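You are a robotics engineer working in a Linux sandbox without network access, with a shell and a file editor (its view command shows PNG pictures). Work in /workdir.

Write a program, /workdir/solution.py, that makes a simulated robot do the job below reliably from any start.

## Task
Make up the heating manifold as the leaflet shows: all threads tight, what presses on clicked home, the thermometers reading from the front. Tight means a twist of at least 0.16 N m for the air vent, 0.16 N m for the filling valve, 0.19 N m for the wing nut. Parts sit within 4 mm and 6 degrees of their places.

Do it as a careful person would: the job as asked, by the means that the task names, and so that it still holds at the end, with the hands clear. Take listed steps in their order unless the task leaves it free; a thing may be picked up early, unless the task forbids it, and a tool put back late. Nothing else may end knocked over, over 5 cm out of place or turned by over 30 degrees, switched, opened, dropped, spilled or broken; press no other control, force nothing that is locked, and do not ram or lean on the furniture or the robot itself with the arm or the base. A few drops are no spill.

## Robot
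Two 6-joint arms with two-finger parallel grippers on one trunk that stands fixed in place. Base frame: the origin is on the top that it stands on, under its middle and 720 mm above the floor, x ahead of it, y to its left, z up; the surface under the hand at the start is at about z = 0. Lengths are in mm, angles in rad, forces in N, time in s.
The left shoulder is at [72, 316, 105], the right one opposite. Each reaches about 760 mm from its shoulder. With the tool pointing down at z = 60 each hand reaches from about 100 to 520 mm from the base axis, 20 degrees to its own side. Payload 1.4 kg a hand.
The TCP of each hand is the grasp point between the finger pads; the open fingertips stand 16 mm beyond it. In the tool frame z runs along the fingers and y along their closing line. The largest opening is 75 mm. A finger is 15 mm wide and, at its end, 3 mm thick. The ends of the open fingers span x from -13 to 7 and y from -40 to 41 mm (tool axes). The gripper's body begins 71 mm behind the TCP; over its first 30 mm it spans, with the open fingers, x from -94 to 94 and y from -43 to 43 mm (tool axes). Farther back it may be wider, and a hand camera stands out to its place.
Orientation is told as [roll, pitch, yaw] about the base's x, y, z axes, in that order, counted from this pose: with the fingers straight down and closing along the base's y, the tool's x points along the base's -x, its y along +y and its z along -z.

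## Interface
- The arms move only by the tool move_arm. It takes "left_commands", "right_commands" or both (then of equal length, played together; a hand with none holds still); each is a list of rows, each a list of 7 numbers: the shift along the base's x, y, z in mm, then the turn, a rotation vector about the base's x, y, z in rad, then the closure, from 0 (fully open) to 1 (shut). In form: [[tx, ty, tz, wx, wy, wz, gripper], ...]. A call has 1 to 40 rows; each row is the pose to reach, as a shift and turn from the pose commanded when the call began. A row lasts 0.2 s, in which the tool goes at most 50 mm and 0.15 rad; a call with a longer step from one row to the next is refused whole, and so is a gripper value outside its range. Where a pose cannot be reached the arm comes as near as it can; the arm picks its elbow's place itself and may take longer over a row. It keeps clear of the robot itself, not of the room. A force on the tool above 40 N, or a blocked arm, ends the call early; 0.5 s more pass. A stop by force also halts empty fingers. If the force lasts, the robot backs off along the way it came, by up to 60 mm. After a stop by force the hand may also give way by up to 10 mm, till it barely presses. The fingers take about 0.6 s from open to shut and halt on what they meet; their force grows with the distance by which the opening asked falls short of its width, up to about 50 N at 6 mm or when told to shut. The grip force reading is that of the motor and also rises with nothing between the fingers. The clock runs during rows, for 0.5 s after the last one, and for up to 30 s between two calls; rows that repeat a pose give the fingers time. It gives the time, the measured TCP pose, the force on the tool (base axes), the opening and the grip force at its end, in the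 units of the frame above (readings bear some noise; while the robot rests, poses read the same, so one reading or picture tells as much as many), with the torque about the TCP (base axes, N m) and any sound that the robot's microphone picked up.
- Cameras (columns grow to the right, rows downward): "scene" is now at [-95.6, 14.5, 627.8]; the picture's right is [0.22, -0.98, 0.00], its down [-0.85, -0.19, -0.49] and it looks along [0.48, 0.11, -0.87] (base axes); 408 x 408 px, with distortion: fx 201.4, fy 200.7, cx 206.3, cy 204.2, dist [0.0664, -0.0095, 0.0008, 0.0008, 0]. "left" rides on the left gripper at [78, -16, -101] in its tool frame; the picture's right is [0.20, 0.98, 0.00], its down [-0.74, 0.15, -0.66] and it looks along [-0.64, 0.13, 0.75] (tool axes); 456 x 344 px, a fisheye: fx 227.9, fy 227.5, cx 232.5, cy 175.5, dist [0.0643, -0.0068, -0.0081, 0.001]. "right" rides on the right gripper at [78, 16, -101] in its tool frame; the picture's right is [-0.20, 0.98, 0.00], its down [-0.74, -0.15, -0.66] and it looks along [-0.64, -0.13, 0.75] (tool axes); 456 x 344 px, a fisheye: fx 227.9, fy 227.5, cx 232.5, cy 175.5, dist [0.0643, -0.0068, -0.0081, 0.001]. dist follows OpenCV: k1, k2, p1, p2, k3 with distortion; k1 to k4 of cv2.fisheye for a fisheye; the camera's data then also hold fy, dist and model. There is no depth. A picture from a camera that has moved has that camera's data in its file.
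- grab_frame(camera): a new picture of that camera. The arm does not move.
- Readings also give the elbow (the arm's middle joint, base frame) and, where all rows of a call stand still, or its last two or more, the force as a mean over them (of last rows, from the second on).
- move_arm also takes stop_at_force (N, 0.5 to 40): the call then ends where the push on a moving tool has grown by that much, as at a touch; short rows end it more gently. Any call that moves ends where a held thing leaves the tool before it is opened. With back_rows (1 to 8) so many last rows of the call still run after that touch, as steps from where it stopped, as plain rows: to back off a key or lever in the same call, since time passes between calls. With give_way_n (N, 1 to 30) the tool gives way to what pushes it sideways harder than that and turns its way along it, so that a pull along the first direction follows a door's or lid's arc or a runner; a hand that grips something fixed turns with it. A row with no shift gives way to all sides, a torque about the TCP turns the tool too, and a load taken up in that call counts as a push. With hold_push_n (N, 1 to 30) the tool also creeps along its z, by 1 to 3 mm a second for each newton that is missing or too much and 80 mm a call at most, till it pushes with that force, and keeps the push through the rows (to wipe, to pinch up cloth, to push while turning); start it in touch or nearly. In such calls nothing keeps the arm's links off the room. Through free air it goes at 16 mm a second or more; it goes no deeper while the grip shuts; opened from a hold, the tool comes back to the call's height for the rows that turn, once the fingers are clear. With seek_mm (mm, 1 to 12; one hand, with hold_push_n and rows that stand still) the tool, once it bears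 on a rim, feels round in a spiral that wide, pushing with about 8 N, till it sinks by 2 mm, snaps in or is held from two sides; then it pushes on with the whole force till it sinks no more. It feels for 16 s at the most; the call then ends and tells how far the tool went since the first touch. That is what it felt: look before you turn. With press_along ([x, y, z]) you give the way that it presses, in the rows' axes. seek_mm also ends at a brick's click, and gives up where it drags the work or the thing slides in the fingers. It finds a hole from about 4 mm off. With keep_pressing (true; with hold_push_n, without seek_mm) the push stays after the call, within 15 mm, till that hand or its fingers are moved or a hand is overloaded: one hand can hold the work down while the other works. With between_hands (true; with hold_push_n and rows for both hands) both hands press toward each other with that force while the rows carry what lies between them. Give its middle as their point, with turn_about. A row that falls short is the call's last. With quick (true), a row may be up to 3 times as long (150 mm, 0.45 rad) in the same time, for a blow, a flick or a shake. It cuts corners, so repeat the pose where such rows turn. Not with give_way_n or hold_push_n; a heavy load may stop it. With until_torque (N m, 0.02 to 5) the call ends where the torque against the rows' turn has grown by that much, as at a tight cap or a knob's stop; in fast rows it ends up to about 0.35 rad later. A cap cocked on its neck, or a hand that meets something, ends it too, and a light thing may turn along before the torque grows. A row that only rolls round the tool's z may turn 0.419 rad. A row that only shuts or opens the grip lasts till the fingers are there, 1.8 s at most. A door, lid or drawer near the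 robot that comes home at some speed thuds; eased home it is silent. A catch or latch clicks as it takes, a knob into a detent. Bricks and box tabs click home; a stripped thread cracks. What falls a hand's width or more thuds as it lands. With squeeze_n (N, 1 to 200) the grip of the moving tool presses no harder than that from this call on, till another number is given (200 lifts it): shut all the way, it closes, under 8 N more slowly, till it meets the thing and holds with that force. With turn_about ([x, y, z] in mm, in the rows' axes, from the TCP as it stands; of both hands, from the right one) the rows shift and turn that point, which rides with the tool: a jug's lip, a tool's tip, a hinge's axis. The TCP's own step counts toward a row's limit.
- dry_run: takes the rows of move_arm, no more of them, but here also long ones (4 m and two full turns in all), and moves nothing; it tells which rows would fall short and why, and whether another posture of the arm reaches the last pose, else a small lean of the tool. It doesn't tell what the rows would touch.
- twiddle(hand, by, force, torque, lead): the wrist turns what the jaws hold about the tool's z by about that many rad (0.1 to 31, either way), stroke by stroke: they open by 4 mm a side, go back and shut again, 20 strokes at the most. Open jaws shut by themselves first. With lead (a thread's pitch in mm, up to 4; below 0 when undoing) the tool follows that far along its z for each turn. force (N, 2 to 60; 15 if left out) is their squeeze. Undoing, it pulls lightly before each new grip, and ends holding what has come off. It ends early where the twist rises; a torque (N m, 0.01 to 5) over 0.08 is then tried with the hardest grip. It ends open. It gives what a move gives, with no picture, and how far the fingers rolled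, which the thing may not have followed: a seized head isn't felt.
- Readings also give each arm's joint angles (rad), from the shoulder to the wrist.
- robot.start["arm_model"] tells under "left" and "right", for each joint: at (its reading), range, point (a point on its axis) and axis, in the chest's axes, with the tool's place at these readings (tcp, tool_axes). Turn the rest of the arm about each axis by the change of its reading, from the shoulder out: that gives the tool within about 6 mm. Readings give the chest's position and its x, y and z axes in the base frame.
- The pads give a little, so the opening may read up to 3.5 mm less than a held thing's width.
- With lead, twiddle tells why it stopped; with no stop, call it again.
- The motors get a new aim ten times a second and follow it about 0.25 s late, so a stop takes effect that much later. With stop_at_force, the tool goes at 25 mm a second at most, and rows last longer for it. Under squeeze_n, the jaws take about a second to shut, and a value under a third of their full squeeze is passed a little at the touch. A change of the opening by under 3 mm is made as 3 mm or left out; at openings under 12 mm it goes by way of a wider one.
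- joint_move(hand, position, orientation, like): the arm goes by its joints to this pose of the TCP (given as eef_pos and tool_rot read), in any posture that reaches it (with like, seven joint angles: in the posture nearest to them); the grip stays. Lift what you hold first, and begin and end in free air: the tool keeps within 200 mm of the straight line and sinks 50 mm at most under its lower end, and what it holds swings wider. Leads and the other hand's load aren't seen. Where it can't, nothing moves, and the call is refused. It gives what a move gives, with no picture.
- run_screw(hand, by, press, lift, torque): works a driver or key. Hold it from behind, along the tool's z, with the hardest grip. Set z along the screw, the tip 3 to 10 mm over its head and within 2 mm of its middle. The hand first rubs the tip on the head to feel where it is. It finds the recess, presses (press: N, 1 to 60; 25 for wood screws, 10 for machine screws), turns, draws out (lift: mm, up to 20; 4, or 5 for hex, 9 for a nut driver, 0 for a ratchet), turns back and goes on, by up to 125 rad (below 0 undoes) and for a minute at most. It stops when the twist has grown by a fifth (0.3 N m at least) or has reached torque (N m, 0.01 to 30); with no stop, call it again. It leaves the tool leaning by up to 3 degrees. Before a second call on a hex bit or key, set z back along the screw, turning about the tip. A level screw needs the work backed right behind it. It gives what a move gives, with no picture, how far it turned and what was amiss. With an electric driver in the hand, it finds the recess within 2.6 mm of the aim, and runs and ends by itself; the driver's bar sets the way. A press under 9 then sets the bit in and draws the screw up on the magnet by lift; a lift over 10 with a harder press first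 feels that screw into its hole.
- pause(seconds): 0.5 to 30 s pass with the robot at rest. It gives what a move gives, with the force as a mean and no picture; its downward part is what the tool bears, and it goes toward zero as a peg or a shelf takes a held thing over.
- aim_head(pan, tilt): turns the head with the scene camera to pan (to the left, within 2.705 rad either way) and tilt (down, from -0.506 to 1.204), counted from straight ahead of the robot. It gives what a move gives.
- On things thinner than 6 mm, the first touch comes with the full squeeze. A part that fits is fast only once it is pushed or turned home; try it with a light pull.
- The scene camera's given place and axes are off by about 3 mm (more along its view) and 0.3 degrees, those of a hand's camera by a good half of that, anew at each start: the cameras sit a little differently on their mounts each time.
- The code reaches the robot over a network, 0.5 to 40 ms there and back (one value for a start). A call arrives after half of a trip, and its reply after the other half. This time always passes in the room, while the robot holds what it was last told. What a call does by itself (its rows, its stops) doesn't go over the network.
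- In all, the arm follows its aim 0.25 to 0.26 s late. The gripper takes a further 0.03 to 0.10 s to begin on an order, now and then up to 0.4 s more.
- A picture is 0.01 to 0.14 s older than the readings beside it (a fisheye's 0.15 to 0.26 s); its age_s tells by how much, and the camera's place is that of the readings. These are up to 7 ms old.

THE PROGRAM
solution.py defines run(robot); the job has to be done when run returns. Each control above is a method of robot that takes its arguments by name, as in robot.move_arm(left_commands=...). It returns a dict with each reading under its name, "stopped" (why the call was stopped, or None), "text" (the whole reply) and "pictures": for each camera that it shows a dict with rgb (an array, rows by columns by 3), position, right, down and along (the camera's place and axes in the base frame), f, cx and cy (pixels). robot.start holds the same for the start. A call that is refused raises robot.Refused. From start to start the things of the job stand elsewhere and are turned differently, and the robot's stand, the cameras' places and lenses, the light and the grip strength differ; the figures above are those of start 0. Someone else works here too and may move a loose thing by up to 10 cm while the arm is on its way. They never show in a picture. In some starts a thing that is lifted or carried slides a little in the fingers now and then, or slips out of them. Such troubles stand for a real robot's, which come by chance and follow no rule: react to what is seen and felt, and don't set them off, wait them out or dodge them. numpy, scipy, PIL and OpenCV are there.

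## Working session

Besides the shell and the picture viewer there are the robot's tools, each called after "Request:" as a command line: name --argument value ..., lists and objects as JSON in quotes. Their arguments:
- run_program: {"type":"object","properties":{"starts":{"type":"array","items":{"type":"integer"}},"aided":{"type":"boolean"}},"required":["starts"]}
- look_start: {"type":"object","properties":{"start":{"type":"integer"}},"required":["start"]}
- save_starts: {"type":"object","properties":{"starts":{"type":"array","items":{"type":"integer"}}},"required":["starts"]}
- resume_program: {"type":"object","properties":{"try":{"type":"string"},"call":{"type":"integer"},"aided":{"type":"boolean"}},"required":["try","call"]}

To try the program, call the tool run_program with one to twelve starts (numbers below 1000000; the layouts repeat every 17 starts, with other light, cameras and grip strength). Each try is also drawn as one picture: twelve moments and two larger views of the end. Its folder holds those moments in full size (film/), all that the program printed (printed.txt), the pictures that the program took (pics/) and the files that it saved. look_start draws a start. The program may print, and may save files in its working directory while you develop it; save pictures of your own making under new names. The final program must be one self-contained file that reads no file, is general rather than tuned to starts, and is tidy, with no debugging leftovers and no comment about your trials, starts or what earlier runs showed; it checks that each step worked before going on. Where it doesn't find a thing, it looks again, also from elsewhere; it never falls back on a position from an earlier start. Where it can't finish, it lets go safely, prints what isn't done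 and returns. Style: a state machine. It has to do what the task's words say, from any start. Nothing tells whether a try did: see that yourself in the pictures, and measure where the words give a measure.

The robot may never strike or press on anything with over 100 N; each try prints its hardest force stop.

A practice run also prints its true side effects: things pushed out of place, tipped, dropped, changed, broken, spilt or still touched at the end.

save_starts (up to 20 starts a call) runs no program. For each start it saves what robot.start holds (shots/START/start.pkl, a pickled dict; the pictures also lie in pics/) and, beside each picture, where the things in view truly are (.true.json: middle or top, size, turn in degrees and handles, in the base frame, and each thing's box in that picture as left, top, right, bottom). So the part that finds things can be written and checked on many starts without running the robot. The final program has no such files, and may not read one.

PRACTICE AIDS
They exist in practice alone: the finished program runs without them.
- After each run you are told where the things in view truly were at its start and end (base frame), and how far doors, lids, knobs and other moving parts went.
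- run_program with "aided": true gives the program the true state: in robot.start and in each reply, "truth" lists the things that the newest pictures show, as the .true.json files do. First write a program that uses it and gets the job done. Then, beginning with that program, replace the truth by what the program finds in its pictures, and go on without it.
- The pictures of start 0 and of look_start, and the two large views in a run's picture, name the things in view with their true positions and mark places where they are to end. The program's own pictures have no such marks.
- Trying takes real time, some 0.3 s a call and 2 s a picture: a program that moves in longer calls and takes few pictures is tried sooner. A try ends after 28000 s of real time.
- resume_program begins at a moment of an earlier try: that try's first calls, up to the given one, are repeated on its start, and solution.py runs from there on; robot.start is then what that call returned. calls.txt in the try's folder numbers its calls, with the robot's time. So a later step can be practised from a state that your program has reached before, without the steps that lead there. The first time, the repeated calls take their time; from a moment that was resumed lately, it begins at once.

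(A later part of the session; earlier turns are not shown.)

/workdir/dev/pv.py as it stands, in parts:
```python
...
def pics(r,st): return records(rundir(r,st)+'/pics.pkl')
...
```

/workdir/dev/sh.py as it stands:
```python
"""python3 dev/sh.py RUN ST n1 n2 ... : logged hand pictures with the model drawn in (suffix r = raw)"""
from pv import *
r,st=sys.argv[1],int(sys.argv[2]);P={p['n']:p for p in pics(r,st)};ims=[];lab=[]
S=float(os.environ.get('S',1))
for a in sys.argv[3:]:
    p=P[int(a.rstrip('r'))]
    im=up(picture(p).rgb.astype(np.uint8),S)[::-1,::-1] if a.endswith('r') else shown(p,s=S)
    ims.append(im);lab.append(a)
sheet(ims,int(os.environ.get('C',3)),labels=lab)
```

```bash
cd /workdir && cat src/i_bench.py
```

```text
# ------------------------------------------------------------------------------------ looking about

BARS, CONVINCING = ('red bar', 'blue bar'), 0.45


class Bench:
    """Getting to know the bench: where the plate, the leaflet and the parts are, and how the arms' readings err."""

    def __init__(self, robot):
        self.robot = robot
        self.arms = [Arm(robot, hand) for hand in SIDE]
        self.room = Room(self.arms)
        self.planner, self.calibration = Planner(self.room), Calibration(self.arms)
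        self.plate = Shape(plate_solids(), 4)
        self.sample, self.calibrated, self.surveyed = {}, False, False
        self.trail, self.sought = -500 * EX, (None, PARKED)

    def travel(self, arm, goal, opening=None, beyond=()):
        """Takes the arm to a posture by a clear path."""
        for other in self.arms:
            if other is not arm and np.abs(other.q - PARKED).max() > 0.2:
                self.park(other)
        self.come_free(arm)
        width = max(arm.opening if opening is None else opening, arm.width * bool(arm.load))
        path = self.planner.route(arm, goal, width, beyond)
        if path is None:
            raise NoWay(f'the {arm.hand} arm has no clear way')
        arm.follow(path, opening, halt=2)
        arm.anchor()

    def come_free(self, arm):
        """Lifts the hand out from between things."""
        if arm.adrift:
            arm.anchor()
        for _ in range(2):
            if self.room.clearance(arm, arm.q[None], arm.width, load=load_points(arm))[0] < 2 and arm.tool()[2, 3] < 200:
                arm.rise(22)

    def hover(self, arm, T, height, opening=None):
        """Takes the tool to this height over T; a place that can't be come at is barred from further plans."""
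        _, q = self.sought = arm, arm.joints(T)
        try:
            self.travel(arm, arm.raised(q, [height])[0], opening, [q])
        except Trouble:
            self.planner.barred.append(self.sought)
            raise

    def park(self, arm):
        self.come_free(arm)
        path = self.planner.route(arm, PARKED, arm.width)
        arm.follow(path or self.way_up(arm) + [PARKED], rest=0, halt=2)

    @staticmethod
    def way_up(arm):
        """A way straight up and back from wherever the arm is, to above everything."""
        path = list(column(arm, arm.tool(), [40, 90]))
        return path + [np.r_[path[-1][0], PARKED[1:5], path[-1][5]]]

    def clear_the_view(self):
        for arm in self.arms:
            arm.anchor()
            arm.follow(self.way_up(arm) + [PARKED], OPEN, rest=0)

    def head_sweep(self, pan, bodies):
        self.robot.aim_head(pan=pan, tilt=1.0)
        self.robot.pause(seconds=0.5)
        return Sweep(Picture(self.robot.grab_frame(camera='scene')['pictures']['scene']), bodies)

    def find_fixture(self, sweep, shape, key, colour, spread, spans, support=0.7):
        camera, yaws = inverse(sweep.picture.pose), np.arange(-0.4, 0.41, 0.05)
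        guesses = sweep.guesses(shape.skin(600), np.eye(4), key, colour, yaws, self.room.on_bench, 8, 4, 30)
        fits = [fit_edges(sweep.picture, shape, camera @ T, information(spread, camera[:3, :3]), spans=spans) for T in guesses]
        fit = max(fits, key=lambda fit: fit.support * fit.count, default=None)
        if fit is None or fit.support < support:
            return None
        T = sweep.picture.pose @ fit.pose
        return Body(shape, shift(*T[:2, 3]) @ spin(EZ, heading(T[:3, 0])))

    def find_fixtures(self):
        """Finds the plate, the leaflet and the bars with the head's camera."""
        room = self.room
        for pan in (0.0, 0.5, -0.5, 0.25, -0.25):
            sweep = self.head_sweep(pan, room.bodies())
            room.plate = room.plate or self.find_fixture(sweep, self.plate, (-BAR_X, 60, PLATE_TOP), BLUE,
                                                         [15, 15, 2, 0.005, 0.005, 0.1], (5, 3, 2, 1.5))
            room.leaflet = room.leaflet or self.find_fixture(sweep, LEAFLET, (10, 0, 17), WHITE,
                                                             [25, 25, 2, 0.005, 0.02, 0.1], (10, 7, 5, 3, 2))
            if room.plate and room.leaflet:
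                sweep.hide(in_camera(sweep.picture, room.bodies()))
                for kind in self.missing(BARS, 0.2):
                    room.add(sweep.parts(kind, room.on_bench, room.bodies(), 2)[:1])
                if not self.missing(BARS, 0.2):
                    return
        if not (room.plate and room.leaflet):
            raise Trouble('the plate or the leaflet is not to be seen')

    def missing(self, names=KINDS, merit=0.35):
        return [KINDS[name] for name in names
                if sum(part.kind.proper.name == name and part.merit > merit for part in self.room.parts) < KINDS[name].count]

    def tour(self, arm, postures):
        """Pictures from these postures, taken in a short round; those that can't be reached are left out."""
        postures = list(postures)
        while postures:
            k = int(np.argmin([(np.abs(q - arm.q) * (2.5, 2, 2, 1, 1, 1)).max() for q in postures]))
            try:
                self.travel(arm, postures.pop(k), OPEN)
            except Trouble:
                continue
            yield arm.look()

    def free_views(self, arm, postures):
        return self.room.clearance(arm, postures, OPEN) > 18

    def calibrate(self, arm):
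        """Looks at the plate from several sides and fits the error of the arm's readings to what is seen."""
        room, pictures, found = self.room, [], 0
        self.sample[arm] = arm.look()
        points = apply(room.plate.pose, [(x, y, PLATE_TOP) for x in (-70, 0, 70) for y in (-110, 0, 110)])
        postures, sight = self.planner.viewpoints(arm, self.sample[arm], points)
        postures = postures[np.argsort(-sight.sum(1))[:160]]
        weights = np.array([2, 2, 2, 1, 1, 0.7])
        for picture in self.tour(arm, spread_out(postures[self.free_views(arm, postures)] * weights, 7) / weights):
            pictures.append(picture)
            found += self.sight_plate(picture, wide=found < 3)
        if found < 3:
            raise Trouble(f'the {arm.hand} camera does not make out the plate')
        arm.find_mount(pictures)
        self.recalibrate()
        return pictures

    def sight_plate(self, picture, wide):
        """Adds a sighting of the plate to the calibration; wide allows for a camera pose that is still rough."""
        room = self.room
        picture.update()
        T = inverse(picture.pose) @ room.plate.pose
        starts = [spin(axis, 0.06) @ T for axis in (EX, -EX, EY, -EY)] * wide + [T]
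        others = picture.hand + in_camera(picture, room.bodies(room.plate)) * (not wide)
        fits = [fit_edges(picture, self.plate, S, information([20] * 3 + [0.1] * 3), others, anchor=T,
                          spans=(20, 14, 10, 6, 4, 2.5, 2)) for S in starts]
        fit = max(fits, key=lambda fit: fit.count)
        if fit.support < 0.7 or fit.count < 120:
            return False
        self.calibration.sightings.append((picture, fit))
        self.recalibrate()
        return True

    def recalibrate(self):
        """Refits the arms' errors to all that they have seen before the work began, and moves the parts to suit."""
        if not self.calibrated:
            self.calibration.landmarks = [(apply(part.rest, part.kind.middle)[2], part.views)
                                          for part in self.room.parts if len(part.views) > 1]
            self.calibration.solve(self.room.plate.pose)
        for part in self.room.parts:
            if part.picture is not None and part.picture.arm is not None:
                part.picture.update()
                part.pose = part.picture.pose @ part.fit.pose
                part.pose = part.settled(part.picture.pose[:3, 3], self.room.floor(part.middle))

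    def cells(self, on_plate=False):
        """A grid of points over the part of the bench on which loose parts may lie, or over the plate."""
        p = np.array([(x, y, 15.0) for x in range(90, 760, 40) for y in range(-700, 701, 40)])
        near = self.room.plate.shape.distance(apply(inverse(self.room.plate.pose), p)) < 12
        return p[self.room.on_bench(p) & (near == on_plate)]

    def scan(self, arm, points, most=9):
        """Pictures of those of the points that are on the arm's side, from as few postures as will do."""
        points = points[points[:, 1] * SIDE[arm.hand] < 30]
        if not len(points):
            return
        postures, sight = self.planner.viewpoints(arm, self.sample[arm], points)
        sight *= self.planner.random.uniform(0.8, 1, (len(sight), 1))
        chosen, seen = [], np.zeros(len(points))
        while len(chosen) < most:
            gain = np.maximum(sight - seen, 0).sum(1)
            k = int(np.argmax(gain))
            if gain[k] < max(0.3, 0.012 * len(points)):
                break
            if self.free_views(arm, postures[k:k + 1])[0]:
                chosen.append(postures[k])
                seen = np.maximum(seen, np.minimum(1.4 * sight[k], 1))
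            sight[k] = 0
        yield from self.tour(arm, chosen)

    def take_in(self, picture, kinds, on_plate=False):
        """Adds the parts of these kinds that the picture shows to what is known.

        Once the arms are calibrated, only what no convincing part accounts for is searched. A part that is lost after
        the survey may have fallen over, and what is seen near its trail gets the benefit of the doubt.
        """
        picture.update()
        room, eye = self.room, picture.pose[:3, 3]
        fixed = [body for body in room.bodies() if not any(body.kind in kind.forms for kind in kinds) or body.place is not None
                 or self.calibrated and body.merit > CONVINCING]
        sweep = Sweep(picture, [body for body in fixed if not (on_plate and body is room.plate)])
        for kind in kinds:
            found = [part for form in (kind.forms if self.surveyed else [kind])
                     for part in sweep.parts(form, lambda p: room.on_bench(p) & (np.linalg.norm(p - eye, axis=1) < 450), fixed,
                                             kind.count + 1 + 4 * self.calibrated, PLATE_TOP * on_plate)]
            for part in found:
                if self.surveyed and len(kind.forms) > 1:
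                    part.upset = True
                    part.merit *= (1 if part.kind is kind else 0.85) / (1 + (room.afloat(part) / 9) ** 2)
                part.merit += 0.2 * ramp(-length((part.middle - self.trail)[:2]), -150, -60) * (part.merit < CONVINCING)
            room.add(found)
            sure = [part for part in found if part.merit > CONVINCING and part in room.parts]
            fixed = fixed + sure
            sweep.hide(in_camera(picture, sure))
        self.recalibrate()

    def take_stock(self):
        """Finds everything on the bench, and looks again for what is missing."""
        kinds, pictures = list(KINDS.values()), []
        self.clear_the_view()
        self.find_fixtures()
        for arm in self.arms:
            for picture in itertools.chain(self.calibrate(arm), self.scan(arm, self.cells())):
                self.take_in(picture, kinds)
                pictures.append(picture)
        self.calibrated = True
        for picture in pictures:
            self.take_in(picture, self.missing(merit=0.62))
        for arm in 2 * self.arms[::-1]:
            self.room.keep_best()
            log('missing', [kind.name for kind in self.missing()])
            self.seek(arm, self.cells(), self.missing(), lambda: not self.missing())
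        self.room.keep_best()
        self.surveyed = True

    def seek(self, arm, points, kinds, enough, on_plate=False):
        """Looks over these points for parts of these kinds, till enough are found."""
        for picture in () if enough() else self.scan(arm, points):
            self.take_in(picture, kinds, on_plate)
            if enough():
                return

    def look_for(self, kind, near):
        """Seeks a loose part: first round the point near, then all over the bench, and last on the plate."""
        def found():
            return any(part.merit > 0.33 for part in self.room.loose(kind))

        cells = self.cells()
        arms = sorted(self.arms, key=lambda arm: length(arm_base(arm.hand) - near))
        for points, on_plate in ((cells[np.linalg.norm(cells - near, axis=1) < 170], False), (cells, False),
                                 (self.cells(True), True)):
            for arm in arms:
                self.seek(arm, points, [kind], found, on_plate)
        self.room.keep_best()
```

```bash
cd /workdir && cat src/g_room.py
```

```text
# ------------------------------------------------------------------------- what is known of the bench

HEAD_POST = np.array([(0.0, 0.0, 0.0), (-96.0, 14.0, 628.0)])
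PARKED = np.array([-1.0, -0.15, 1.25, 1.1, pi / 2, 0.0])


class Body:
    """A thing on the bench. A part has a kind, and a place once it sits on the manifold.

    picture and fit tell how it was first seen, failures lists the hands and tool poses that didn't get hold of it,
    stays are the poses in which it has been set down, and surprises counts how often it lay otherwise than thought.
    upset says that it was lost and found again, so that it may have fallen over.
    """

    def __init__(self, shape, T, kind=None, merit=0.0):
        self.shape, self.pose, self.kind, self.merit = shape, T, kind, merit
        self.place = self.picture = self.fit = None
        self.views, self.failures, self.stays, self.surprises, self.upset = [], [], [], 0, False

    @property
    def middle(self):
        return apply(self.pose, self.kind.middle)

    @property
    def rest(self):
        return min(self.kind.rests, key=lambda rest: abs(math.acos(rest[2, 2]) - angle_between(self.pose[:3, 2], EZ)))

    def overlaps(self, other):
        points = apply(inverse(self.pose) @ other.pose, other.kind.skin[0])
        return (self.shape.distance(points, 5.0) < 3).mean() > 0.22 or length(self.middle - other.middle) < 18

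    def settled(self, eye, floor=0.0):
        """Its pose, levelled and slid along the line of sight from eye till it rests at the height floor."""
        axis = 0 if self.rest is self.kind.rests[0] else 2
        rest, ray = shift(z=floor) @ self.rest, self.middle - eye
        middle = apply(rest, self.kind.middle)
        yaw = heading(self.pose[:3, axis]) - heading(rest[:3, axis])
        return shift(*(eye + ray * (middle[2] - eye[2]) / ray[2])) @ spin(EZ, yaw) @ shift(*-middle) @ rest


class Place:
    """Where a part of this kind goes, in this step of the leaflet: on the plate, or on the bar that has the place base.

    turn is the way round that the part is put, seen its seat as last seen, in the frame of an arm's readings, and
    sight the level direction in which the camera then looked at it. turned is how far the part has been screwed on.
    """

    def __init__(self, step, name, base, x, y, z, label=None):
        self.step, self.kind, self.base, self.local, self.label = step, KINDS[name], base, shift(x, y, z), label or name
        self.part, self.turn, self.seen, self.sight = None, np.eye(4), None, EX
        self.fast, self.done, self.tries, self.turned = False, False, 0, 0.0

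    @property
    def threaded(self):
        return self.part is not None and self.turned > 2

    def pose(self, plate):
        if self.base is None:
            return plate.pose @ self.local
        return (self.base.part.pose if self.base.done else self.base.pose(plate)) @ self.local


def leaflet_places():
    """The places of all parts, in the leaflet's order."""
    red, blue = Place(3, 'red bar', None, BAR_X, 0, BAR_Z), Place(3, 'blue bar', None, -BAR_X, 0, BAR_Z)
    places = [Place(2, 'control unit', None, UNIT_X, 0, PLATE_TOP), red, blue]
    for step, name, z in ((4, 'clamp', CLAMP_Z), (5, 'wing nut', CLAMP_Z + CLAMP_TOP)):
        places += [Place(step, name, None, 0, -side * STUD_Y, z, f'{hand} {name}') for hand, side in SIDE.items()]
    for step, name, bar in ((6, 'flow meter', red), (7, 'actuator', blue)):
        places += [Place(step, name, bar, 0, y, BAR_TOP, f'{name} {k + 1}') for k, y in enumerate(CIRCUITS)]
    ends = ((8, 'red thermometer', red, 1), (8, 'blue thermometer', blue, 1), (9, 'filling valve', blue, -1), (9, 'air vent', red, -1))
    return places + [Place(step, name, bar, 0, side * END_Y, BLOCK_TOP) for step, name, bar, side in ends]


def in_camera(picture, bodies):
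    return [(body.shape, inverse(picture.pose) @ body.pose) for body in bodies]


def segment_distance(p, a, b):
    t = np.clip(((p - a) * (b - a)).sum(-1) / ((b - a) ** 2).sum(-1), 0, 1)
    return np.linalg.norm(p - a - t[..., None] * (b - a), axis=-1)


class Sweep:
    """A picture made ready for searching: a grid of rays, and which of them none of the bodies accounts for.

    Without bodies it only serves to measure.
    """

    def __init__(self, picture, bodies):
        self.picture, self.pitch = picture, 3 if picture.fisheye else 1
        self.uv = np.stack(np.meshgrid(*[np.arange(0, n, self.pitch) for n in picture.size]), -1)
        self.open = picture.inside(self.uv)
        if bodies is not None:
            self.rays = picture.rays(self.uv.reshape(-1, 2))
            self.hide(picture.hand + in_camera(picture, bodies))

    def hide(self, bodies):
        index = np.nonzero(self.open.ravel())[0]
        self.open.ravel()[index[first_hit(bodies, self.rays[index])[1] >= 0]] = False

    def shows(self, uv):
        x, y = (np.clip(np.rint(uv[..., k] / self.pitch).astype(int), 0, self.open.shape[1 - k] - 1) for k in (0, 1))
        return self.open[y, x]

    def spots(self, colour, height, wanted, pitch):
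        """Places on the bench where a point at this height would show in this colour."""
        picture = self.picture
        rays = self.rays[(self.open & (picture.suit(self.uv, colour) > 0.45)).ravel()] @ picture.pose[:3, :3].T
        rays = rays[rays[:, 2] < -0.35]
        p = picture.pose[:3, 3] + rays * (height - picture.pose[2, 3]) / rays[:, 2:]
        return np.unique(np.rint(p[wanted(p)] * (1, 1, 0) / pitch), axis=0) * pitch

    def scores(self, skin, T, spots):
        """For a shape at T above each spot: the area that shows in the right colours, and its share of all."""
        picture, (point, normal, colour, area) = self.picture, skin
        point, normal, camera = apply(T, point), normal @ T[:3, :3].T, inverse(picture.pose)
        facing = unit(picture.pose[:3, 3] - spots) @ normal.T
        centre = apply(camera, spots).astype(np.float32)[:, None]
        uv, rim = (picture.pixels(centre + (p @ camera[:3, :3].T).astype(np.float32)) for p in (point, point + 5 * normal))
        front = np.maximum(facing, 0) * (colour != ANY)
        right = (front * self.shows(uv) * (2 * picture.suit(uv, colour) - 1)).sum(1)
        spill = ((np.abs(facing) < 0.3) * self.shows(rim) * picture.suit(rim, colour)).sum(1)
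        return (right - 0.5 * spill) * area, right / (front.sum(1) + 1e-6)

    def guesses(self, skin, rest, key, colour, yaws, wanted, pitch=5.0, count=6, apart=20.0):
        """The likeliest poses of a shape that rests in this way, by colour alone; two headings for each place."""
        key = apply(rest, key)
        spots = self.spots(colour, key[2], wanted, pitch)
        if not len(spots):
            return []
        turns = [spin(EZ, yaw) @ shift(-key[0], -key[1]) @ rest for yaw in yaws]
        if len(spots) > 60 and len(turns) > 1:
            rough = [column[::4] for column in skin[:3]] + [skin[3]]
            best = np.max([self.scores(rough, T, spots)[0] for T in turns], 0)
            spots = spots[np.argsort(-best)[:max(60, 25 * count)]]
        score, share = np.array([self.scores(skin, T, spots) for T in turns]).transpose(1, 0, 2)
        found = []
        for _ in range(count):
            turn, spot = np.unravel_index(np.argmax(score), score.shape)
            if score[turn, spot] <= 0:
                break
            near = np.linalg.norm(spots - spots[spot], axis=1) < apart
            other = np.where(np.outer(np.abs(wrap(yaws - yaws[turn])) > 1, near), score, -np.inf)
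            pairs = [(turn, spot), np.unravel_index(np.argmax(other), score.shape)]
            pairs = pairs[:1 + (other.max() > 0.5 * score[turn, spot])]
            found += [shift(*spots[s]) @ turns[t] for t, s in pairs if share[t, s] > 0.12]
            score[:, near] = -np.inf
        return found

    def parts(self, kind, wanted, bodies, count=6, floor=0.0, pitch=5.0):
        """Parts of this kind that the picture may show, the most convincing first."""
        picture, found = self.picture, []
        others = picture.hand + in_camera(picture, bodies)
        for rest, (key, colour) in itertools.product(kind.rests, kind.keys):
            span = pi if len(kind.turns) == 2 else 2 * pi
            yaws = np.arange(0, span, min(pi / 12, 12 / kind.size.max()))
            yaws = yaws[:1] if kind.round and rest is kind.rests[0] else yaws
            for T in self.guesses(kind.skin, shift(z=floor) @ rest, key, colour, yaws, wanted, pitch, count):
                part = self.measure(kind, T, others, spans=(7, 4, 2.5, 2) if picture.fisheye else (3, 2, 1.5))
                if part.merit > 0.12:
                    found.append(part)
        return sorted(found, key=lambda part: -part.merit)

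    def measure(self, kind, T, others, spans):
        """The part fitted to the picture from the resting pose T on, with a merit from 0 to 1."""
        picture = self.picture
        roll = 0.2 if abs(T[2, 2]) < 0.5 else 0.01
        along = unit(np.cross(np.cross(EZ, T[:3, 2]), EZ)) if roll > 0.1 else EX
        axes = picture.pose[:3, :3].T @ np.array([along, np.cross(EZ, along), EZ]).T
        T = inverse(picture.pose) @ T
        prior = information([12, 12, 2.0, roll, 0.06 if len(kind.rests) > 2 else 0.015, 0.3], axes, T[:3, :3] @ kind.middle)
        fit = fit_edges(picture, kind.shape, T, prior, others, spans=spans)
        T = kind.levelled(picture.pose @ fit.pose)
        spot = T[None, :3, 3] * (1, 1, 0)
        share = self.scores(kind.skin, shift(*-spot[0]) @ T, spot)[1][0]
        for patch in kind.patches:
            share *= 0.15 + 0.85 * ramp(self.scores(patch, shift(*-spot[0]) @ T, spot)[1][0], -0.7, -0.1)
        if CHROME in kind.shape.colour:
            share *= (ramp(share, 0.1, 0.55) * ramp(fit.bare, 0.2, 0.7) * min(1.0, fit.count / 36)) ** 2
        part = Body(kind.shape, T, kind, fit.support ** 2 * math.sqrt(max(share, 0)) * min(1.0, fit.count / 18))
        part.picture, part.fit = picture, fit
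        return part


def colour_share(picture, kind, T, others):
    """How well what shows of a part at T (camera axes) suits its colours, and how much of it shows."""
    point, normal, colour, _ = kind.skin
    p = apply(T, point)
    front, uv = np.maximum(-(unit(p) * (normal @ T[:3, :3].T)).sum(1), 0) * (colour != ANY), picture.pixels(p)
    shown = front * picture.inside(uv) * (first_hit([(kind.shape, T)] + others, unit(p))[0] > np.linalg.norm(p, axis=1) - 1.5)
    return shown @ picture.suit(uv, colour) / (shown.sum() + 1e-6), shown.sum() / front.sum()


def dial_heading(picture, T):
    """The pose of a thermometer, turned so that its x axis points to the top of the dial, and how clear that is."""
    r, a = np.meshgrid(np.arange(2, 16.1, 0.5), np.radians(np.arange(360)), indexing='ij')
    x, y = r * np.cos(a), r * np.sin(a)
    p = apply(inverse(picture.pose) @ T, np.stack([x, y, 0 * x + DIAL_TOP], -1))
    seen = first_hit(picture.hand, unit(p.reshape(-1, 3)))[0].reshape(r.shape) > np.linalg.norm(p, axis=-1)
    uv = picture.pixels(p)
    light = picture.colour_at(uv).min(-1)
    ink = np.clip(1 - light / np.median(light, 1, keepdims=True), 0, 0.5) * seen
    ticks = (r > 12.5) * (np.abs(wrap(a)) < 2.3) * np.exp(-(r * wrap(a, pi / 6)) ** 2)
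    text = np.exp(-((x + 9) / 3.3) ** 4 - (y / 4.8) ** 4)
    needle = (r < 10.5) * np.exp(-(r * wrap(a - 1.49)) ** 2)
    marks = (2 * ticks + 0.5 * text + needle) * np.sqrt(r)
    marks, ink = (v - v.mean(1, keepdims=True) for v in (marks, ink * np.sqrt(r)))
    match = np.fft.irfft((np.fft.rfft(ink) * np.fft.rfft(marks).conj()).sum(0)) / (length(ink) * length(marks) + 1e-9)
    return T @ spin(EZ, np.radians(np.argmax(match))), float(match.max()) * (picture.inside(uv).mean() > 0.97)


class Room:
    """The plate, the leaflet, the parts and the two arms, and how much room they leave.

    phantoms are parts that were thought to be seen but were not there on a closer look.
    """

    def __init__(self, arms):
        self.arms, self.parts, self.phantoms = arms, [], []
        self.plate = self.leaflet = None

    def bodies(self, without=None):
        carried = [arm.load for arm in self.arms]
        return [body for body in [self.plate, self.leaflet] + self.parts
                if body is not None and body is not without and body not in carried]

    def gap(self, points, without=None, reach=45.0, bench=True):
        """Distance of points from the bench and what stands on it."""
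        gap = np.minimum(points[:, 2], reach) if bench else np.full(len(points), reach)
        for body in self.bodies(without):
            radius = length(body.shape.high - body.shape.low) / 2 + reach
            centre = apply(body.pose, (body.shape.high + body.shape.low) / 2)
            near = np.nonzero(((points - centre) ** 2).sum(1) < radius ** 2)[0]
            if len(near):
                gap[near] = np.minimum(gap[near], body.shape.distance(apply(inverse(body.pose), points[near]), reach))
        return gap

    def robot_gap(self, arm, points, centres):
        """Distance of points (n, m, 3) from the head's post, the arm's own base and upper arm, and the other arm."""
        shoulder, elbow = centres[:, None, 0], centres[:, None, 1]
        limbs = [(*HEAD_POST, 48), (shoulder, elbow, 32), (shoulder, shoulder + EZ, 54)]
        for other in self.arms:
            limbs.append((arm_base(other.hand) * (1, 1, 0), arm_base(other.hand) * (1, 1, 0.75), 60 if other is arm else 50))
            if other is not arm:
                T, chain = other.tool(PARKED, links=True)
                chain = [*chain[:4], T[:3, 3]]
                limbs += [(a, b, r) for a, b, r in zip(chain, chain[1:], (70, 55, 45, 125))]
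        return np.min([segment_distance(points, a, b) - r for a, b, r in limbs], 0)

    def clearance(self, arm, q, opening, without=None, load=None, tips=0.0, most=19.0):
        """For each posture in q, the least gap between the arm, with its load (points, tool axes), and all else.

        tips is allowed in addition between the fingers and the bench top; gaps over most are not told apart.
        """
        if not len(q):
            return np.zeros(0)
        T, centres = arm.tool(q, links=True)
        balls = hand_balls(arm.hand, round(opening))
        if load is not None:
            balls = np.vstack([balls, np.c_[load, np.zeros(len(load))]])
        points, radius = apply(T, balls[:, :3]), balls[:, 3]
        own = (self.robot_gap(arm, points, centres) - radius).min(1)
        if self.plate is not None:
            studs = apply(inverse(T) @ self.plate.pose, STUD_TIPS).reshape(-1, 3)
            gap = hand_shape(round(opening)).distance(studs, 65.0) - 4 - 5 * ramp(-studs[:, 2], 25, 45)
            own = np.minimum(own, gap.reshape(len(q), -1).min(1))
        t = np.array([0.3, 0.6, 1.0])[:, None]
        links = np.concatenate([centres[:, 1:2] + t * (centres[:, 2:3] - centres[:, 1:2]), centres[:, 3:]], 1)
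        own = np.minimum(own, (segment_distance(links, *HEAD_POST) - (85, 85, 85, 85, 95)).min(1))
        points, radius = np.concatenate([points, links], 1), np.r_[radius, 36, 36, 36, 36, 32]
        gap = self.gap(points.reshape(-1, 3), without, most + 36).reshape(len(q), -1)
        gap = np.where((gap == points[..., 2]) & (radius == 0), gap + tips, gap)
        return np.minimum(own, (gap - radius).min(1))

    def on_bench(self, p):
        """Which points lie where a loose part could be, within the arms' reach and before the leaflet."""
        flat = p[:, :2]
        reach = np.min([np.linalg.norm(flat - arm_base(hand)[:2], axis=1) for hand in SIDE], 0)
        ok = (reach < 730) & (reach > 60) & (flat[:, 0] > 40) & (np.abs(flat[:, 1]) < 720)
        if self.leaflet is not None:
            local = apply(inverse(self.leaflet.pose), p)
            ok &= (local[:, 0] < 0) | (np.abs(local[:, 1]) > 211)
        return ok & (np.linalg.norm(flat, axis=1) > 60)

    def from_bars(self, p):
        """How far points lie outside the patch of bench that the two bars cover in the end."""
        local = apply(inverse(self.plate.pose), p)[..., :2] - (0, 9)
        return np.linalg.norm(np.maximum(np.abs(local) - (76, 191), 0), axis=-1)

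    def floor(self, p):
        return PLATE_TOP * (self.plate.shape.distance(apply(inverse(self.plate.pose), p * (1, 1, 0))[None])[0] < 0.5)

    def afloat(self, part):
        """How far a part seems to float over, or sink into, what it rests on."""
        return abs(part.middle[2] - apply(part.rest, part.kind.middle)[2] - self.floor(part.middle))

    def loose(self, kind=None):
        return [part for part in self.parts if part.place is None and kind in (None, part.kind.proper)]

    def mounted(self):
        return [part for part in self.bodies() if part.place is not None]

    def doubted(self, part):
        return any(other.kind is part.kind and length(other.middle - part.middle) < 30 for other in self.phantoms)

    def add(self, found):
        """Takes in newly seen parts; of two that claim the same room, the more convincing one stays.

        Little credit goes to what may be a piece of an arm's foot, or of a steel tool at the back of the bench.
        """
        for part in found:
            at_foot = part.kind.weight < 1 and min(length((part.middle - arm_base(hand))[:2]) for hand in SIDE) < 98
            part.merit *= 0.4 if at_foot or self.doubted(part) else 1
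            part.merit *= 1 if part.kind.round else 1 - 0.7 * ramp(part.middle[0], 698, 715)
            rivals = [other for other in self.parts if other.overlaps(part) or part.overlaps(other)]
            twin = next((other for other in rivals if other.kind is part.kind and other.rest is part.rest), part)
            part.views = twin.views
            if part.merit > 0.6 and part.kind.size.max() < 120 and all(view is not part.picture for view, _ in part.views):
                part.views.append((part.picture, apply(part.fit.pose, part.kind.middle)))
            if all(other.place is None and other.merit < part.merit for other in rivals):
                self.parts = [other for other in self.parts if other not in rivals] + [part]

    def keep_best(self):
        """Forgets unconvincing parts of each kind of which too many were seen."""
        ranked = sorted(self.parts, key=lambda part: (part.place is None, -part.merit))
        self.parts = [part for kind in KINDS.values() for rank, part in enumerate(p for p in ranked if p.kind in kind.forms)
                      if rank < kind.count or part.merit > 0.4]
```

```bash
cd /workdir/dev && grep -n "SURVEYED" ../runs/023_start96/log.txt | cut -c1-700; sed -n 272,281p ../runs/023_start96/log.txt | cut -c1-200; python3 -c "
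from pv import *
print([p['n'] for p in pics(23,96) if 490<p['n']<560 or 1040<p['n']<1175])"; S=1.3 python3 sh.py 23 96 512 523 534 1159 1163 1165
```

```text
6: 281 155 SURVEYED bar(204,62)0.68 bar(252,-357)0.43 unit(572,178)0.89 clamp(518,-398)0.99 clamp(398,-613)0.87 actua(265,-626)0.88 actua(133,-213)0.86 actua(705,-434)0.78 actua(382,-372)0.68 therm(511,67)0.95 therm(497,144)0.74 vent(334,44)0.64 valve(282,306)0.60 meter(379,170)0.96 meter(347,97)0.96 meter(418,281)0.94 meter(410,83)0.92 nut(693,-529)0.53 nut(242,-644)0.40
 790 506   grip wing nut above 0.474 off [0.3 -1.6 0.5|-0.007 -0.002 0.006] width 0 of 44 loose True F -0.07
 793 508 TROUBLE the fingers did not close on the wing nut as they should
 793 508 STATE recover
 793 508 STATE clear
 793 508 STATE choose
 793 508 PLAN right wing nut [242 -644 9.04] merit 0.397 right cost 26.687191 final False tilt 0.333
 793 508 STATE pick
 800 512    remeasure actuator q 0 first 0 hidden False n 0.585 moved [0.7 -0.8 0.0|-0.000 0.000 -0.007]
 800 512    remeasure wing nut q 0 first 0 hidden True n 0.608 moved [-30.1 17.8 0.3|0.003 -0.001 0.044]
 803 514    remeasure wing nut q 0 first 0 hidden True n 1.65 moved [0.5 -4.2 0.0|-0.006 -0.001 -0.036]
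[493, 496, 501, 503, 512, 514, 523, 525, 534, 536, 545, 549, 551, 557, 1041, 1045, 1049, 1053, 1057, 1061, 1065, 1069, 1073, 1077, 1081, 1085, 1089, 1093, 1099, 1103, 1107, 1111, 1115, 1119, 1123, 1127, 1131, 1137, 1141, 1145, 1152, 1159, 1163, 1165, 1173]
```

View /workdir/v/a.png

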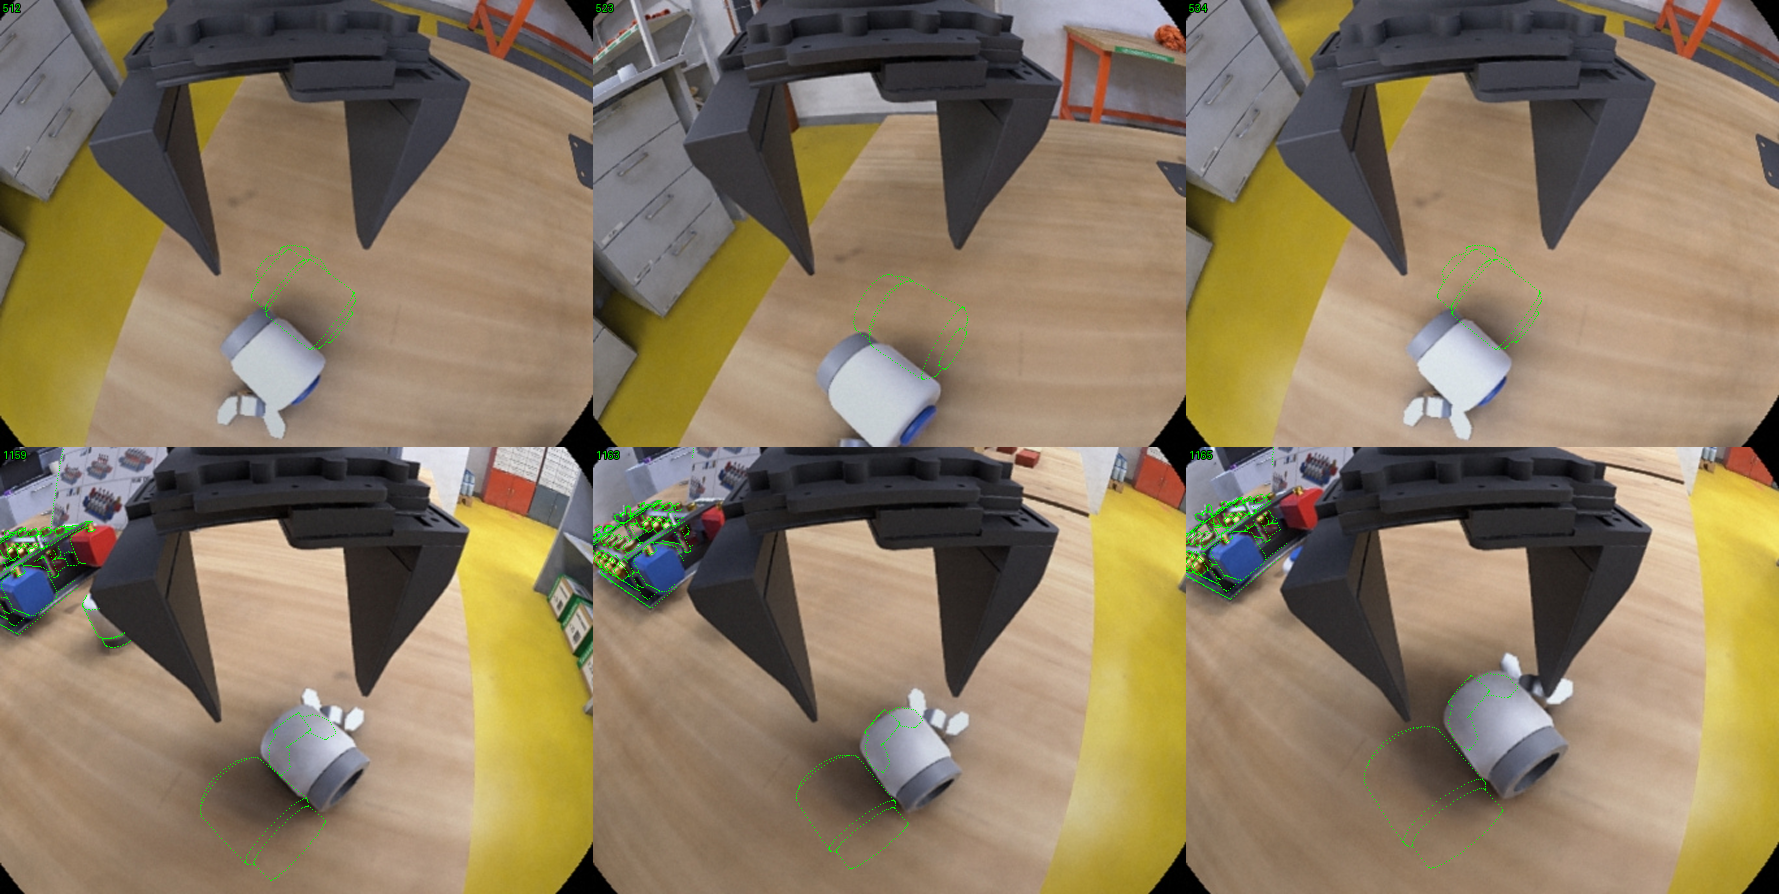

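```bash
cd /workdir && awk '/DONE flow meter 4/{f=1} f' runs/023_start97/log.txt | grep -n "PLAN\|TROUBLE\|DONE\|LOST\|forms\|remeasure.*q 0\(\.[012][0-9]*\)\? " | head -90 | cut -c1-210
```

```text
1:2001 1297 DONE flow meter 4
4:2001 1297 PLAN actuator 1 [152 -569 20.3] merit 0.795 right cost 8.358362 final False tilt 0.795
16:2036 1318 PLAN actuator 1 [179 -598 27.9] merit 0.993 right cost 0.10644084 final True tilt 0.128
24:2062 1332 TROUBLE the right arm was stopped (stopped in row 23 (right hand): the held thing left the tool; the commanded pose is now the measured one)
26:2066 1336    LOST actuator [400 -343 0] [('actuator', array([ 318., -636.,   20.]), np.float64(0.84)), ('actuator', array([ 580., -603.,   20.]), np.float64(0.74)), ('actuator', array([ 429., -681.,   20.]),
29:2066 1336 PLAN actuator 1 [318 -636 20.3] merit 0.842 right cost 8.392975 final False tilt 0.795
37:2084 1349 TROUBLE the right arm was stopped (stopped in row 9 (right hand): the held thing left the tool; the commanded pose is now the measured one)
39:2088 1353    LOST actuator [316 -611 0] [('actuator', array([ 580., -603.,   20.]), np.float64(0.74)), ('actuator', array([ 429., -681.,   20.]), np.float64(0.37)), ('actuator', array([ 425., -418.,   24.]),
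42:2088 1353 PLAN actuator 1 [425 -418 24.5] merit 0.641 right cost 0.096061245 final True tilt 0.131
44:2093 1357    forms [('actuator', np.float64(0.86), np.float64(0.5)), ('actuator upside down', np.float64(0.31), np.float64(1.8))]
79:2136 1386 DONE actuator 1
82:2136 1386 PLAN actuator 2 [580 -603 20.3] merit 0.738 right cost 9.531047 final False tilt 0.476
91:2174 1408    forms [('actuator', np.float64(0.62), np.float64(0.9)), ('actuator upside down', np.float64(0.29), np.float64(1.2))]
95:2174 1408 PLAN actuator 2 [392 -548 25.4] merit 0.911 right cost 0.09124486 final True tilt 0.135
103:2191 1420 TROUBLE the right arm was stopped (stopped in row 10 (right hand): the held thing left the tool; the commanded pose is now the measured one)
105:2195 1424    LOST actuator [449 -463 0] [('actuator', array([ 429., -681.,   20.]), np.float64(0.37)), ('actuator', array([ 517., -506.,   20.]), np.float64(0.2)), ('actuator', array([ 629., -523.,   20.]),
108:2195 1424 PLAN actuator 2 [629 -523 20.3] merit 0.714 right cost 10.752916 final False tilt 0.706
110:2201 1428    remeasure clamp on its back q 0 first 0 hidden False n 1.95 moved [-5.2 6.4 -0.5|0.001 0.001 -0.033]
111:2201 1428    forms [('actuator', np.float64(0.78), np.float64(0.4)), ('actuator upside down', np.float64(0.21), np.float64(0.4))]
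119:2229 1445    forms [('actuator', np.float64(0.98), np.float64(3.0)), ('actuator upside down', np.float64(0.37), np.float64(1.5))]
123:2229 1445 PLAN actuator 2 [400 -554 27.5] merit 0.977 right cost 0.08762683 final True tilt 0.125
125:2236 1449    forms [('actuator', np.float64(0.95), np.float64(1.3)), ('actuator upside down', np.float64(0.42), np.float64(3.2))]
161:2283 1480 DONE actuator 2
164:2283 1480 PLAN actuator 3 [429 -681 20.3] merit 0.37 right cost 11.323058 final False tilt 0.383
166:2292 1484    forms [('actuator', np.float64(0.0), np.float64(0.0)), ('actuator upside down', np.float64(0.0), np.float64(0.0))]
167:2292 1484    forms [('actuator', np.float64(0.0), np.float64(0.0)), ('actuator upside down', np.float64(0.0), np.float64(0.0))]
168:2292 1484    remeasure actuator q 0 first 0 hidden False n 0 moved [-1.1 -1.2 0.0|0.000 0.000 0.012]
169:2292 1484 TROUBLE the actuator is not where it was
173:2292 1484 NO PLAN actuator 3 []
176:2335 1524 PLAN actuator 4 [622 -683 20.3] merit 0.356 right cost 24.694557 final False tilt 0.853
178:2342 1528    forms [('actuator', np.float64(0.57), np.float64(2.0)), ('actuator upside down', np.float64(0.0), np.float64(1.3))]
184:2367 1545    forms [('actuator', np.float64(0.9), np.float64(1.3)), ('actuator upside down', np.float64(0.21), np.float64(0.6))]
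188:2367 1545 PLAN actuator 4 [377 -605 21.6] merit 0.903 right cost 6.3066792 final False tilt 0.67
190:2376 1549    forms [('actuator', np.float64(0.93), np.float64(1.1)), ('actuator upside down', np.float64(0.37), np.float64(0.1))]
198:2406 1568    forms [('actuator', np.float64(0.7), np.float64(1.0)), ('actuator upside down', np.float64(0.34), np.float64(2.4))]
202:2406 1568 PLAN actuator 4 [378 -603 25.5] merit 0.932 right cost 0.11559967 final True tilt 0.137
204:2411 1572    forms [('actuator', np.float64(0.94), np.float64(1.4)), ('actuator upside down', np.float64(0.37), np.float64(0.4))]
240:2463 1605 DONE actuator 4
243:2463 1605 PLAN actuator 3 [517 -506 20.3] merit 0.197 right cost 10.995081 final False tilt 0.253
245:2471 1609    forms [('actuator', np.float64(0.0), np.float64(0.0)), ('actuator upside down', np.float64(0.0), np.float64(0.0))]
246:2471 1609    forms [('actuator', np.float64(0.0), np.float64(0.0)), ('actuator upside down', np.float64(0.0), np.float64(0.0))]
247:2471 1609    remeasure actuator q 0 first 0 hidden False n 0 moved [0.1 0.4 -0.0|0.000 0.000 0.019]
248:2471 1609 TROUBLE the actuator is not where it was
252:2471 1609 NO PLAN actuator 3 []
255:2612 1717 NO PLAN actuator 3 [array([ 769.604, -364.642,   20.268])]
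258:2641 1739 NO PLAN actuator 3 [array([ 762.001, -367.324,   20.268])]
261:2644 1743 NO PLAN actuator 3 [array([ 767.2  , -367.984,   20.268])]
264:2780 1844 NO PLAN actuator 3 [array([383.986, -60.971,  24.268])]
267:2939 1961 PLAN actuator 3 [731 216 20.3] merit 0.168 left cost 24.038546 final False tilt 0.843
269:2947 1965    forms [('actuator', np.float64(0.08), np.float64(1.3)), ('actuator upside down', np.float64(0.07), np.float64(1.4))]
270:2947 1965    forms [('actuator', np.float64(0.08), np.float64(1.3)), ('actuator upside down', np.float64(0.07), np.float64(1.4))]
271:2947 1965    remeasure actuator q 0.079 first 0.079 hidden False n 14.6 moved [-1.0 1.6 0.8|-0.022 0.000 0.236]
272:2947 1965 TROUBLE the actuator is not where it was
276:2947 1965 NO PLAN actuator 3 []
279:3009 2014 PLAN actuator 3 [737 195 24.5] merit 0.346 left cost 4.398836 final False tilt 0.916
281:3017 2018    forms [('actuator', np.float64(0.07), np.float64(0.7)), ('actuator upside down', np.float64(0.18), np.float64(4.4))]
282:3017 2018    forms [('actuator', np.float64(0.07), np.float64(0.7)), ('actuator upside down', np.float64(0.18), np.float64(4.4))]
283:3017 2018    remeasure actuator upside down q 0.179 first 0.179 hidden False n 34.1 moved [18.1 -1.8 -4.4|-0.002 0.010 0.063]
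284:3017 2018 TROUBLE the actuator upside down is not where it was
288:3017 2018 NO PLAN actuator 3 []
291:3164 2123 NO PLAN actuator 3 [array([ 770.054, -364.729,   20.268])]
294:3175 2131 NO PLAN actuator 3 [array([ 773.193, -360.335,   20.268])]
297:3182 2139 NO PLAN actuator 3 [array([ 779.989, -370.057,   24.5  ])]
300:3315 2242 PLAN actuator 3 [739 227 24.5] merit 0.109 left cost 4.3824587 final False tilt 0.916
302:3323 2246    forms [('actuator', np.float64(0.06), np.float64(0.3)), ('actuator upside down', np.float64(0.07), np.float64(1.3))]
303:3323 2246    forms [('actuator', np.float64(0.06), np.float64(0.3)), ('actuator upside down', np.float64(0.07), np.float64(1.3))]
304:3323 2246    remeasure actuator upside down q 0.067 first 0.067 hidden False n 20 moved [2.5 2.1 -1.3|0.001 0.001 0.041]
305:3323 2246 TROUBLE the actuator upside down is not where it was
309:3323 2246 NO PLAN actuator 3 []
312:3472 2354 PLAN actuator 3 [499 491 24.5] merit 0.183 left cost 2.6063414 final False tilt 0.654
314:3488 2361    forms [('actuator', np.float64(0.02), np.float64(0.1)), ('actuator upside down', np.float64(0.0), np.float64(0.1))]
315:3488 2361    forms [('actuator', np.float64(0.02), np.float64(0.1)), ('actuator upside down', np.float64(0.0), np.float64(0.1))]
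316:3488 2361    remeasure actuator upside down q 0 first 0 hidden False n 5 moved [0.6 -6.3 0.1|0.000 0.000 0.050]
317:3488 2361 TROUBLE the actuator upside down is not where it was
321:3488 2361 NO PLAN actuator 3 []
324:3629 2470 NO PLAN actuator 3 [array([ 779.328, -372.784,   24.5  ])]
327:3640 2475 PLAN red thermometer [425 272 15.1] merit 0.972 left cost 0.64909655 final True tilt 0.261
375:3689 2509 DONE red thermometer
378:3689 2509 PLAN blue thermometer [431 182 12.2] merit 0.811 left cost 0.2309305 final True tilt 0.125
422:3735 2542 DONE blue thermometer
425:3735 2542 PLAN filling valve [518 282 9.35] merit 0.572 left cost 10.503163 final False tilt 0.007
437:3764 2562 PLAN filling valve [477 272 10.5] merit 0.778 left cost 6.6254125 final False tilt 0.655
449:3797 2584 PLAN filling valve [232 153 22.8] merit 0.862 right cost 0.12861322 final True tilt 0.02
509:4002 2716 DONE filling valve
512:4002 2759 PLAN air vent [387 352 15.1] merit 0.656 left cost 9.676671 final False tilt 0.541
524:4039 2783 PLAN air vent [252 152 30.5] merit 0.795 right cost 0.39882007 final True tilt 0.005
584:4260 2922 DONE air vent
```

View /workdir/runs/023_start97/film.png

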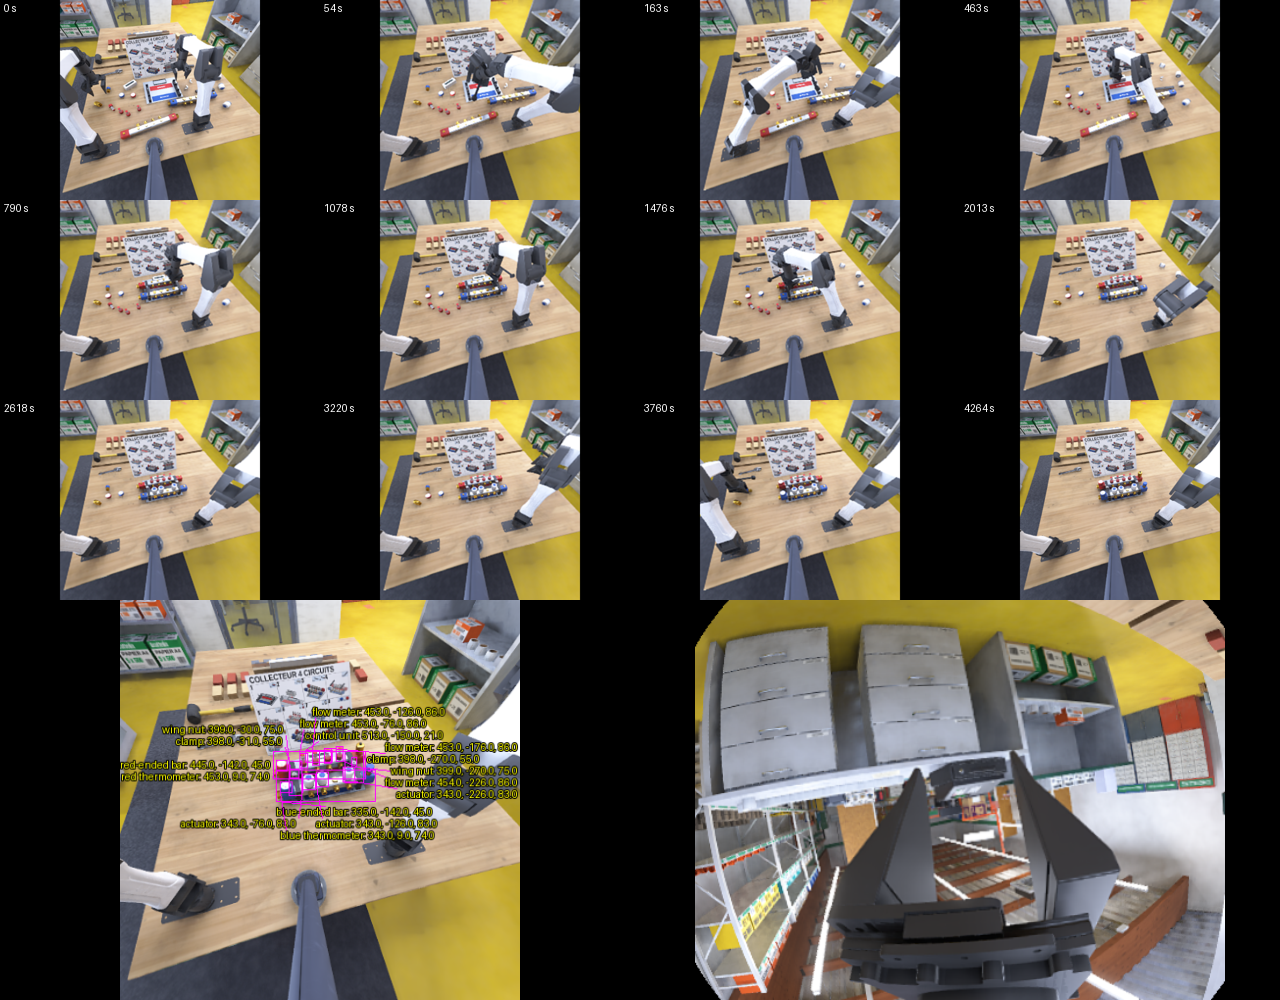

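```bash
cd /workdir/dev && python3 -c "
from pv import *
print([(p['n'],p['hand'][0]) for p in pics(23,97) if 1335<p['n']<1360 or 1480<p['n']<1530 or 1605<p['n']<1720])"; awk '/2066 1336 PLAN/{f=1} f' ../runs/023_start97/log.txt | head -12 | cut -c1-400; ls ../runs/023_start97 | grep -v ck_
```

```text
[(1336, 'r'), (1340, 'r'), (1342, 'r'), (1347, 'r'), (1353, 'r'), (1357, 'r'), (1359, 'r'), (1484, 'r'), (1488, 'r'), (1492, 'r'), (1496, 'r'), (1500, 'r'), (1504, 'r'), (1508, 'r'), (1512, 'r'), (1516, 'r'), (1520, 'r'), (1524, 'r'), (1528, 'r'), (1609, 'r'), (1613, 'r'), (1617, 'r'), (1621, 'r'), (1625, 'r'), (1629, 'r'), (1633, 'r'), (1637, 'r'), (1641, 'r'), (1645, 'r'), (1649, 'r'), (1653, 'r'), (1657, 'r'), (1663, 'l'), (1667, 'l'), (1671, 'l'), (1675, 'l'), (1679, 'l'), (1683, 'l'), (1687, 'l'), (1691, 'l'), (1695, 'l'), (1701, 'r'), (1706, 'r'), (1710, 'r'), (1717, 'l')]
2066 1336 PLAN actuator 1 [318 -636 20.3] merit 0.842 right cost 8.392975 final False tilt 0.795
2066 1336 STATE pick
2072 1340    remeasure actuator q 0.736 first 0.736 hidden False n 130 moved [0.3 4.5 1.0|-0.001 -0.004 -0.000]
2075 1342    remeasure actuator q 0.646 first 0.646 hidden False n 111 moved [-1.0 0.6 0.3|-0.000 -0.001 0.024]
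2080 1345   grip actuator above 0.23 off [-0.6 0.0 1.0|-0.002 -0.005 -0.024] width 38.8 of 40 loose False F -0.12
2082 1347    hold actuator sup 0.724 first 0.724 n 97.9 moved [0.5 0.1 -2.4|-0.003 -0.030 -0.003] w 38.8
2082 1347 STATE set_down
2084 1349     ! move_arm stopped in row 9 (right hand): the held thing left the tool; the commanded pose is now the measured one
2084 1349 TROUBLE the right arm was stopped (stopped in row 9 (right hand): the held thing left the tool; the commanded pose is now the measured one)
2084 1349 STATE recover
2088 1353    LOST actuator [316 -611 0] [('actuator', array([ 580., -603.,   20.]), np.float64(0.74)), ('actuator', array([ 429., -681.,   20.]), np.float64(0.37)), ('actuator', array([ 425., -418.,   24.]), np.float64(0.64)), ('actuator', array([ 517., -506.,   20.]), np.float64(0.2))]
2088 1353 STATE clear
calls.pkl
calls.txt
film
film.png
log.txt
pics
pics.pkl
printed.txt
solution.py
state.pkl
```

```bash
cd /workdir/dev && S=0.9 C=4 python3 sh.py 23 97 1340 1347 1353 1357 1484 1488r 1492r 1496r 1500r 1504r 1508r 1512r 1516r 1520r 1524r 1528r
```

```text
(no output)
```

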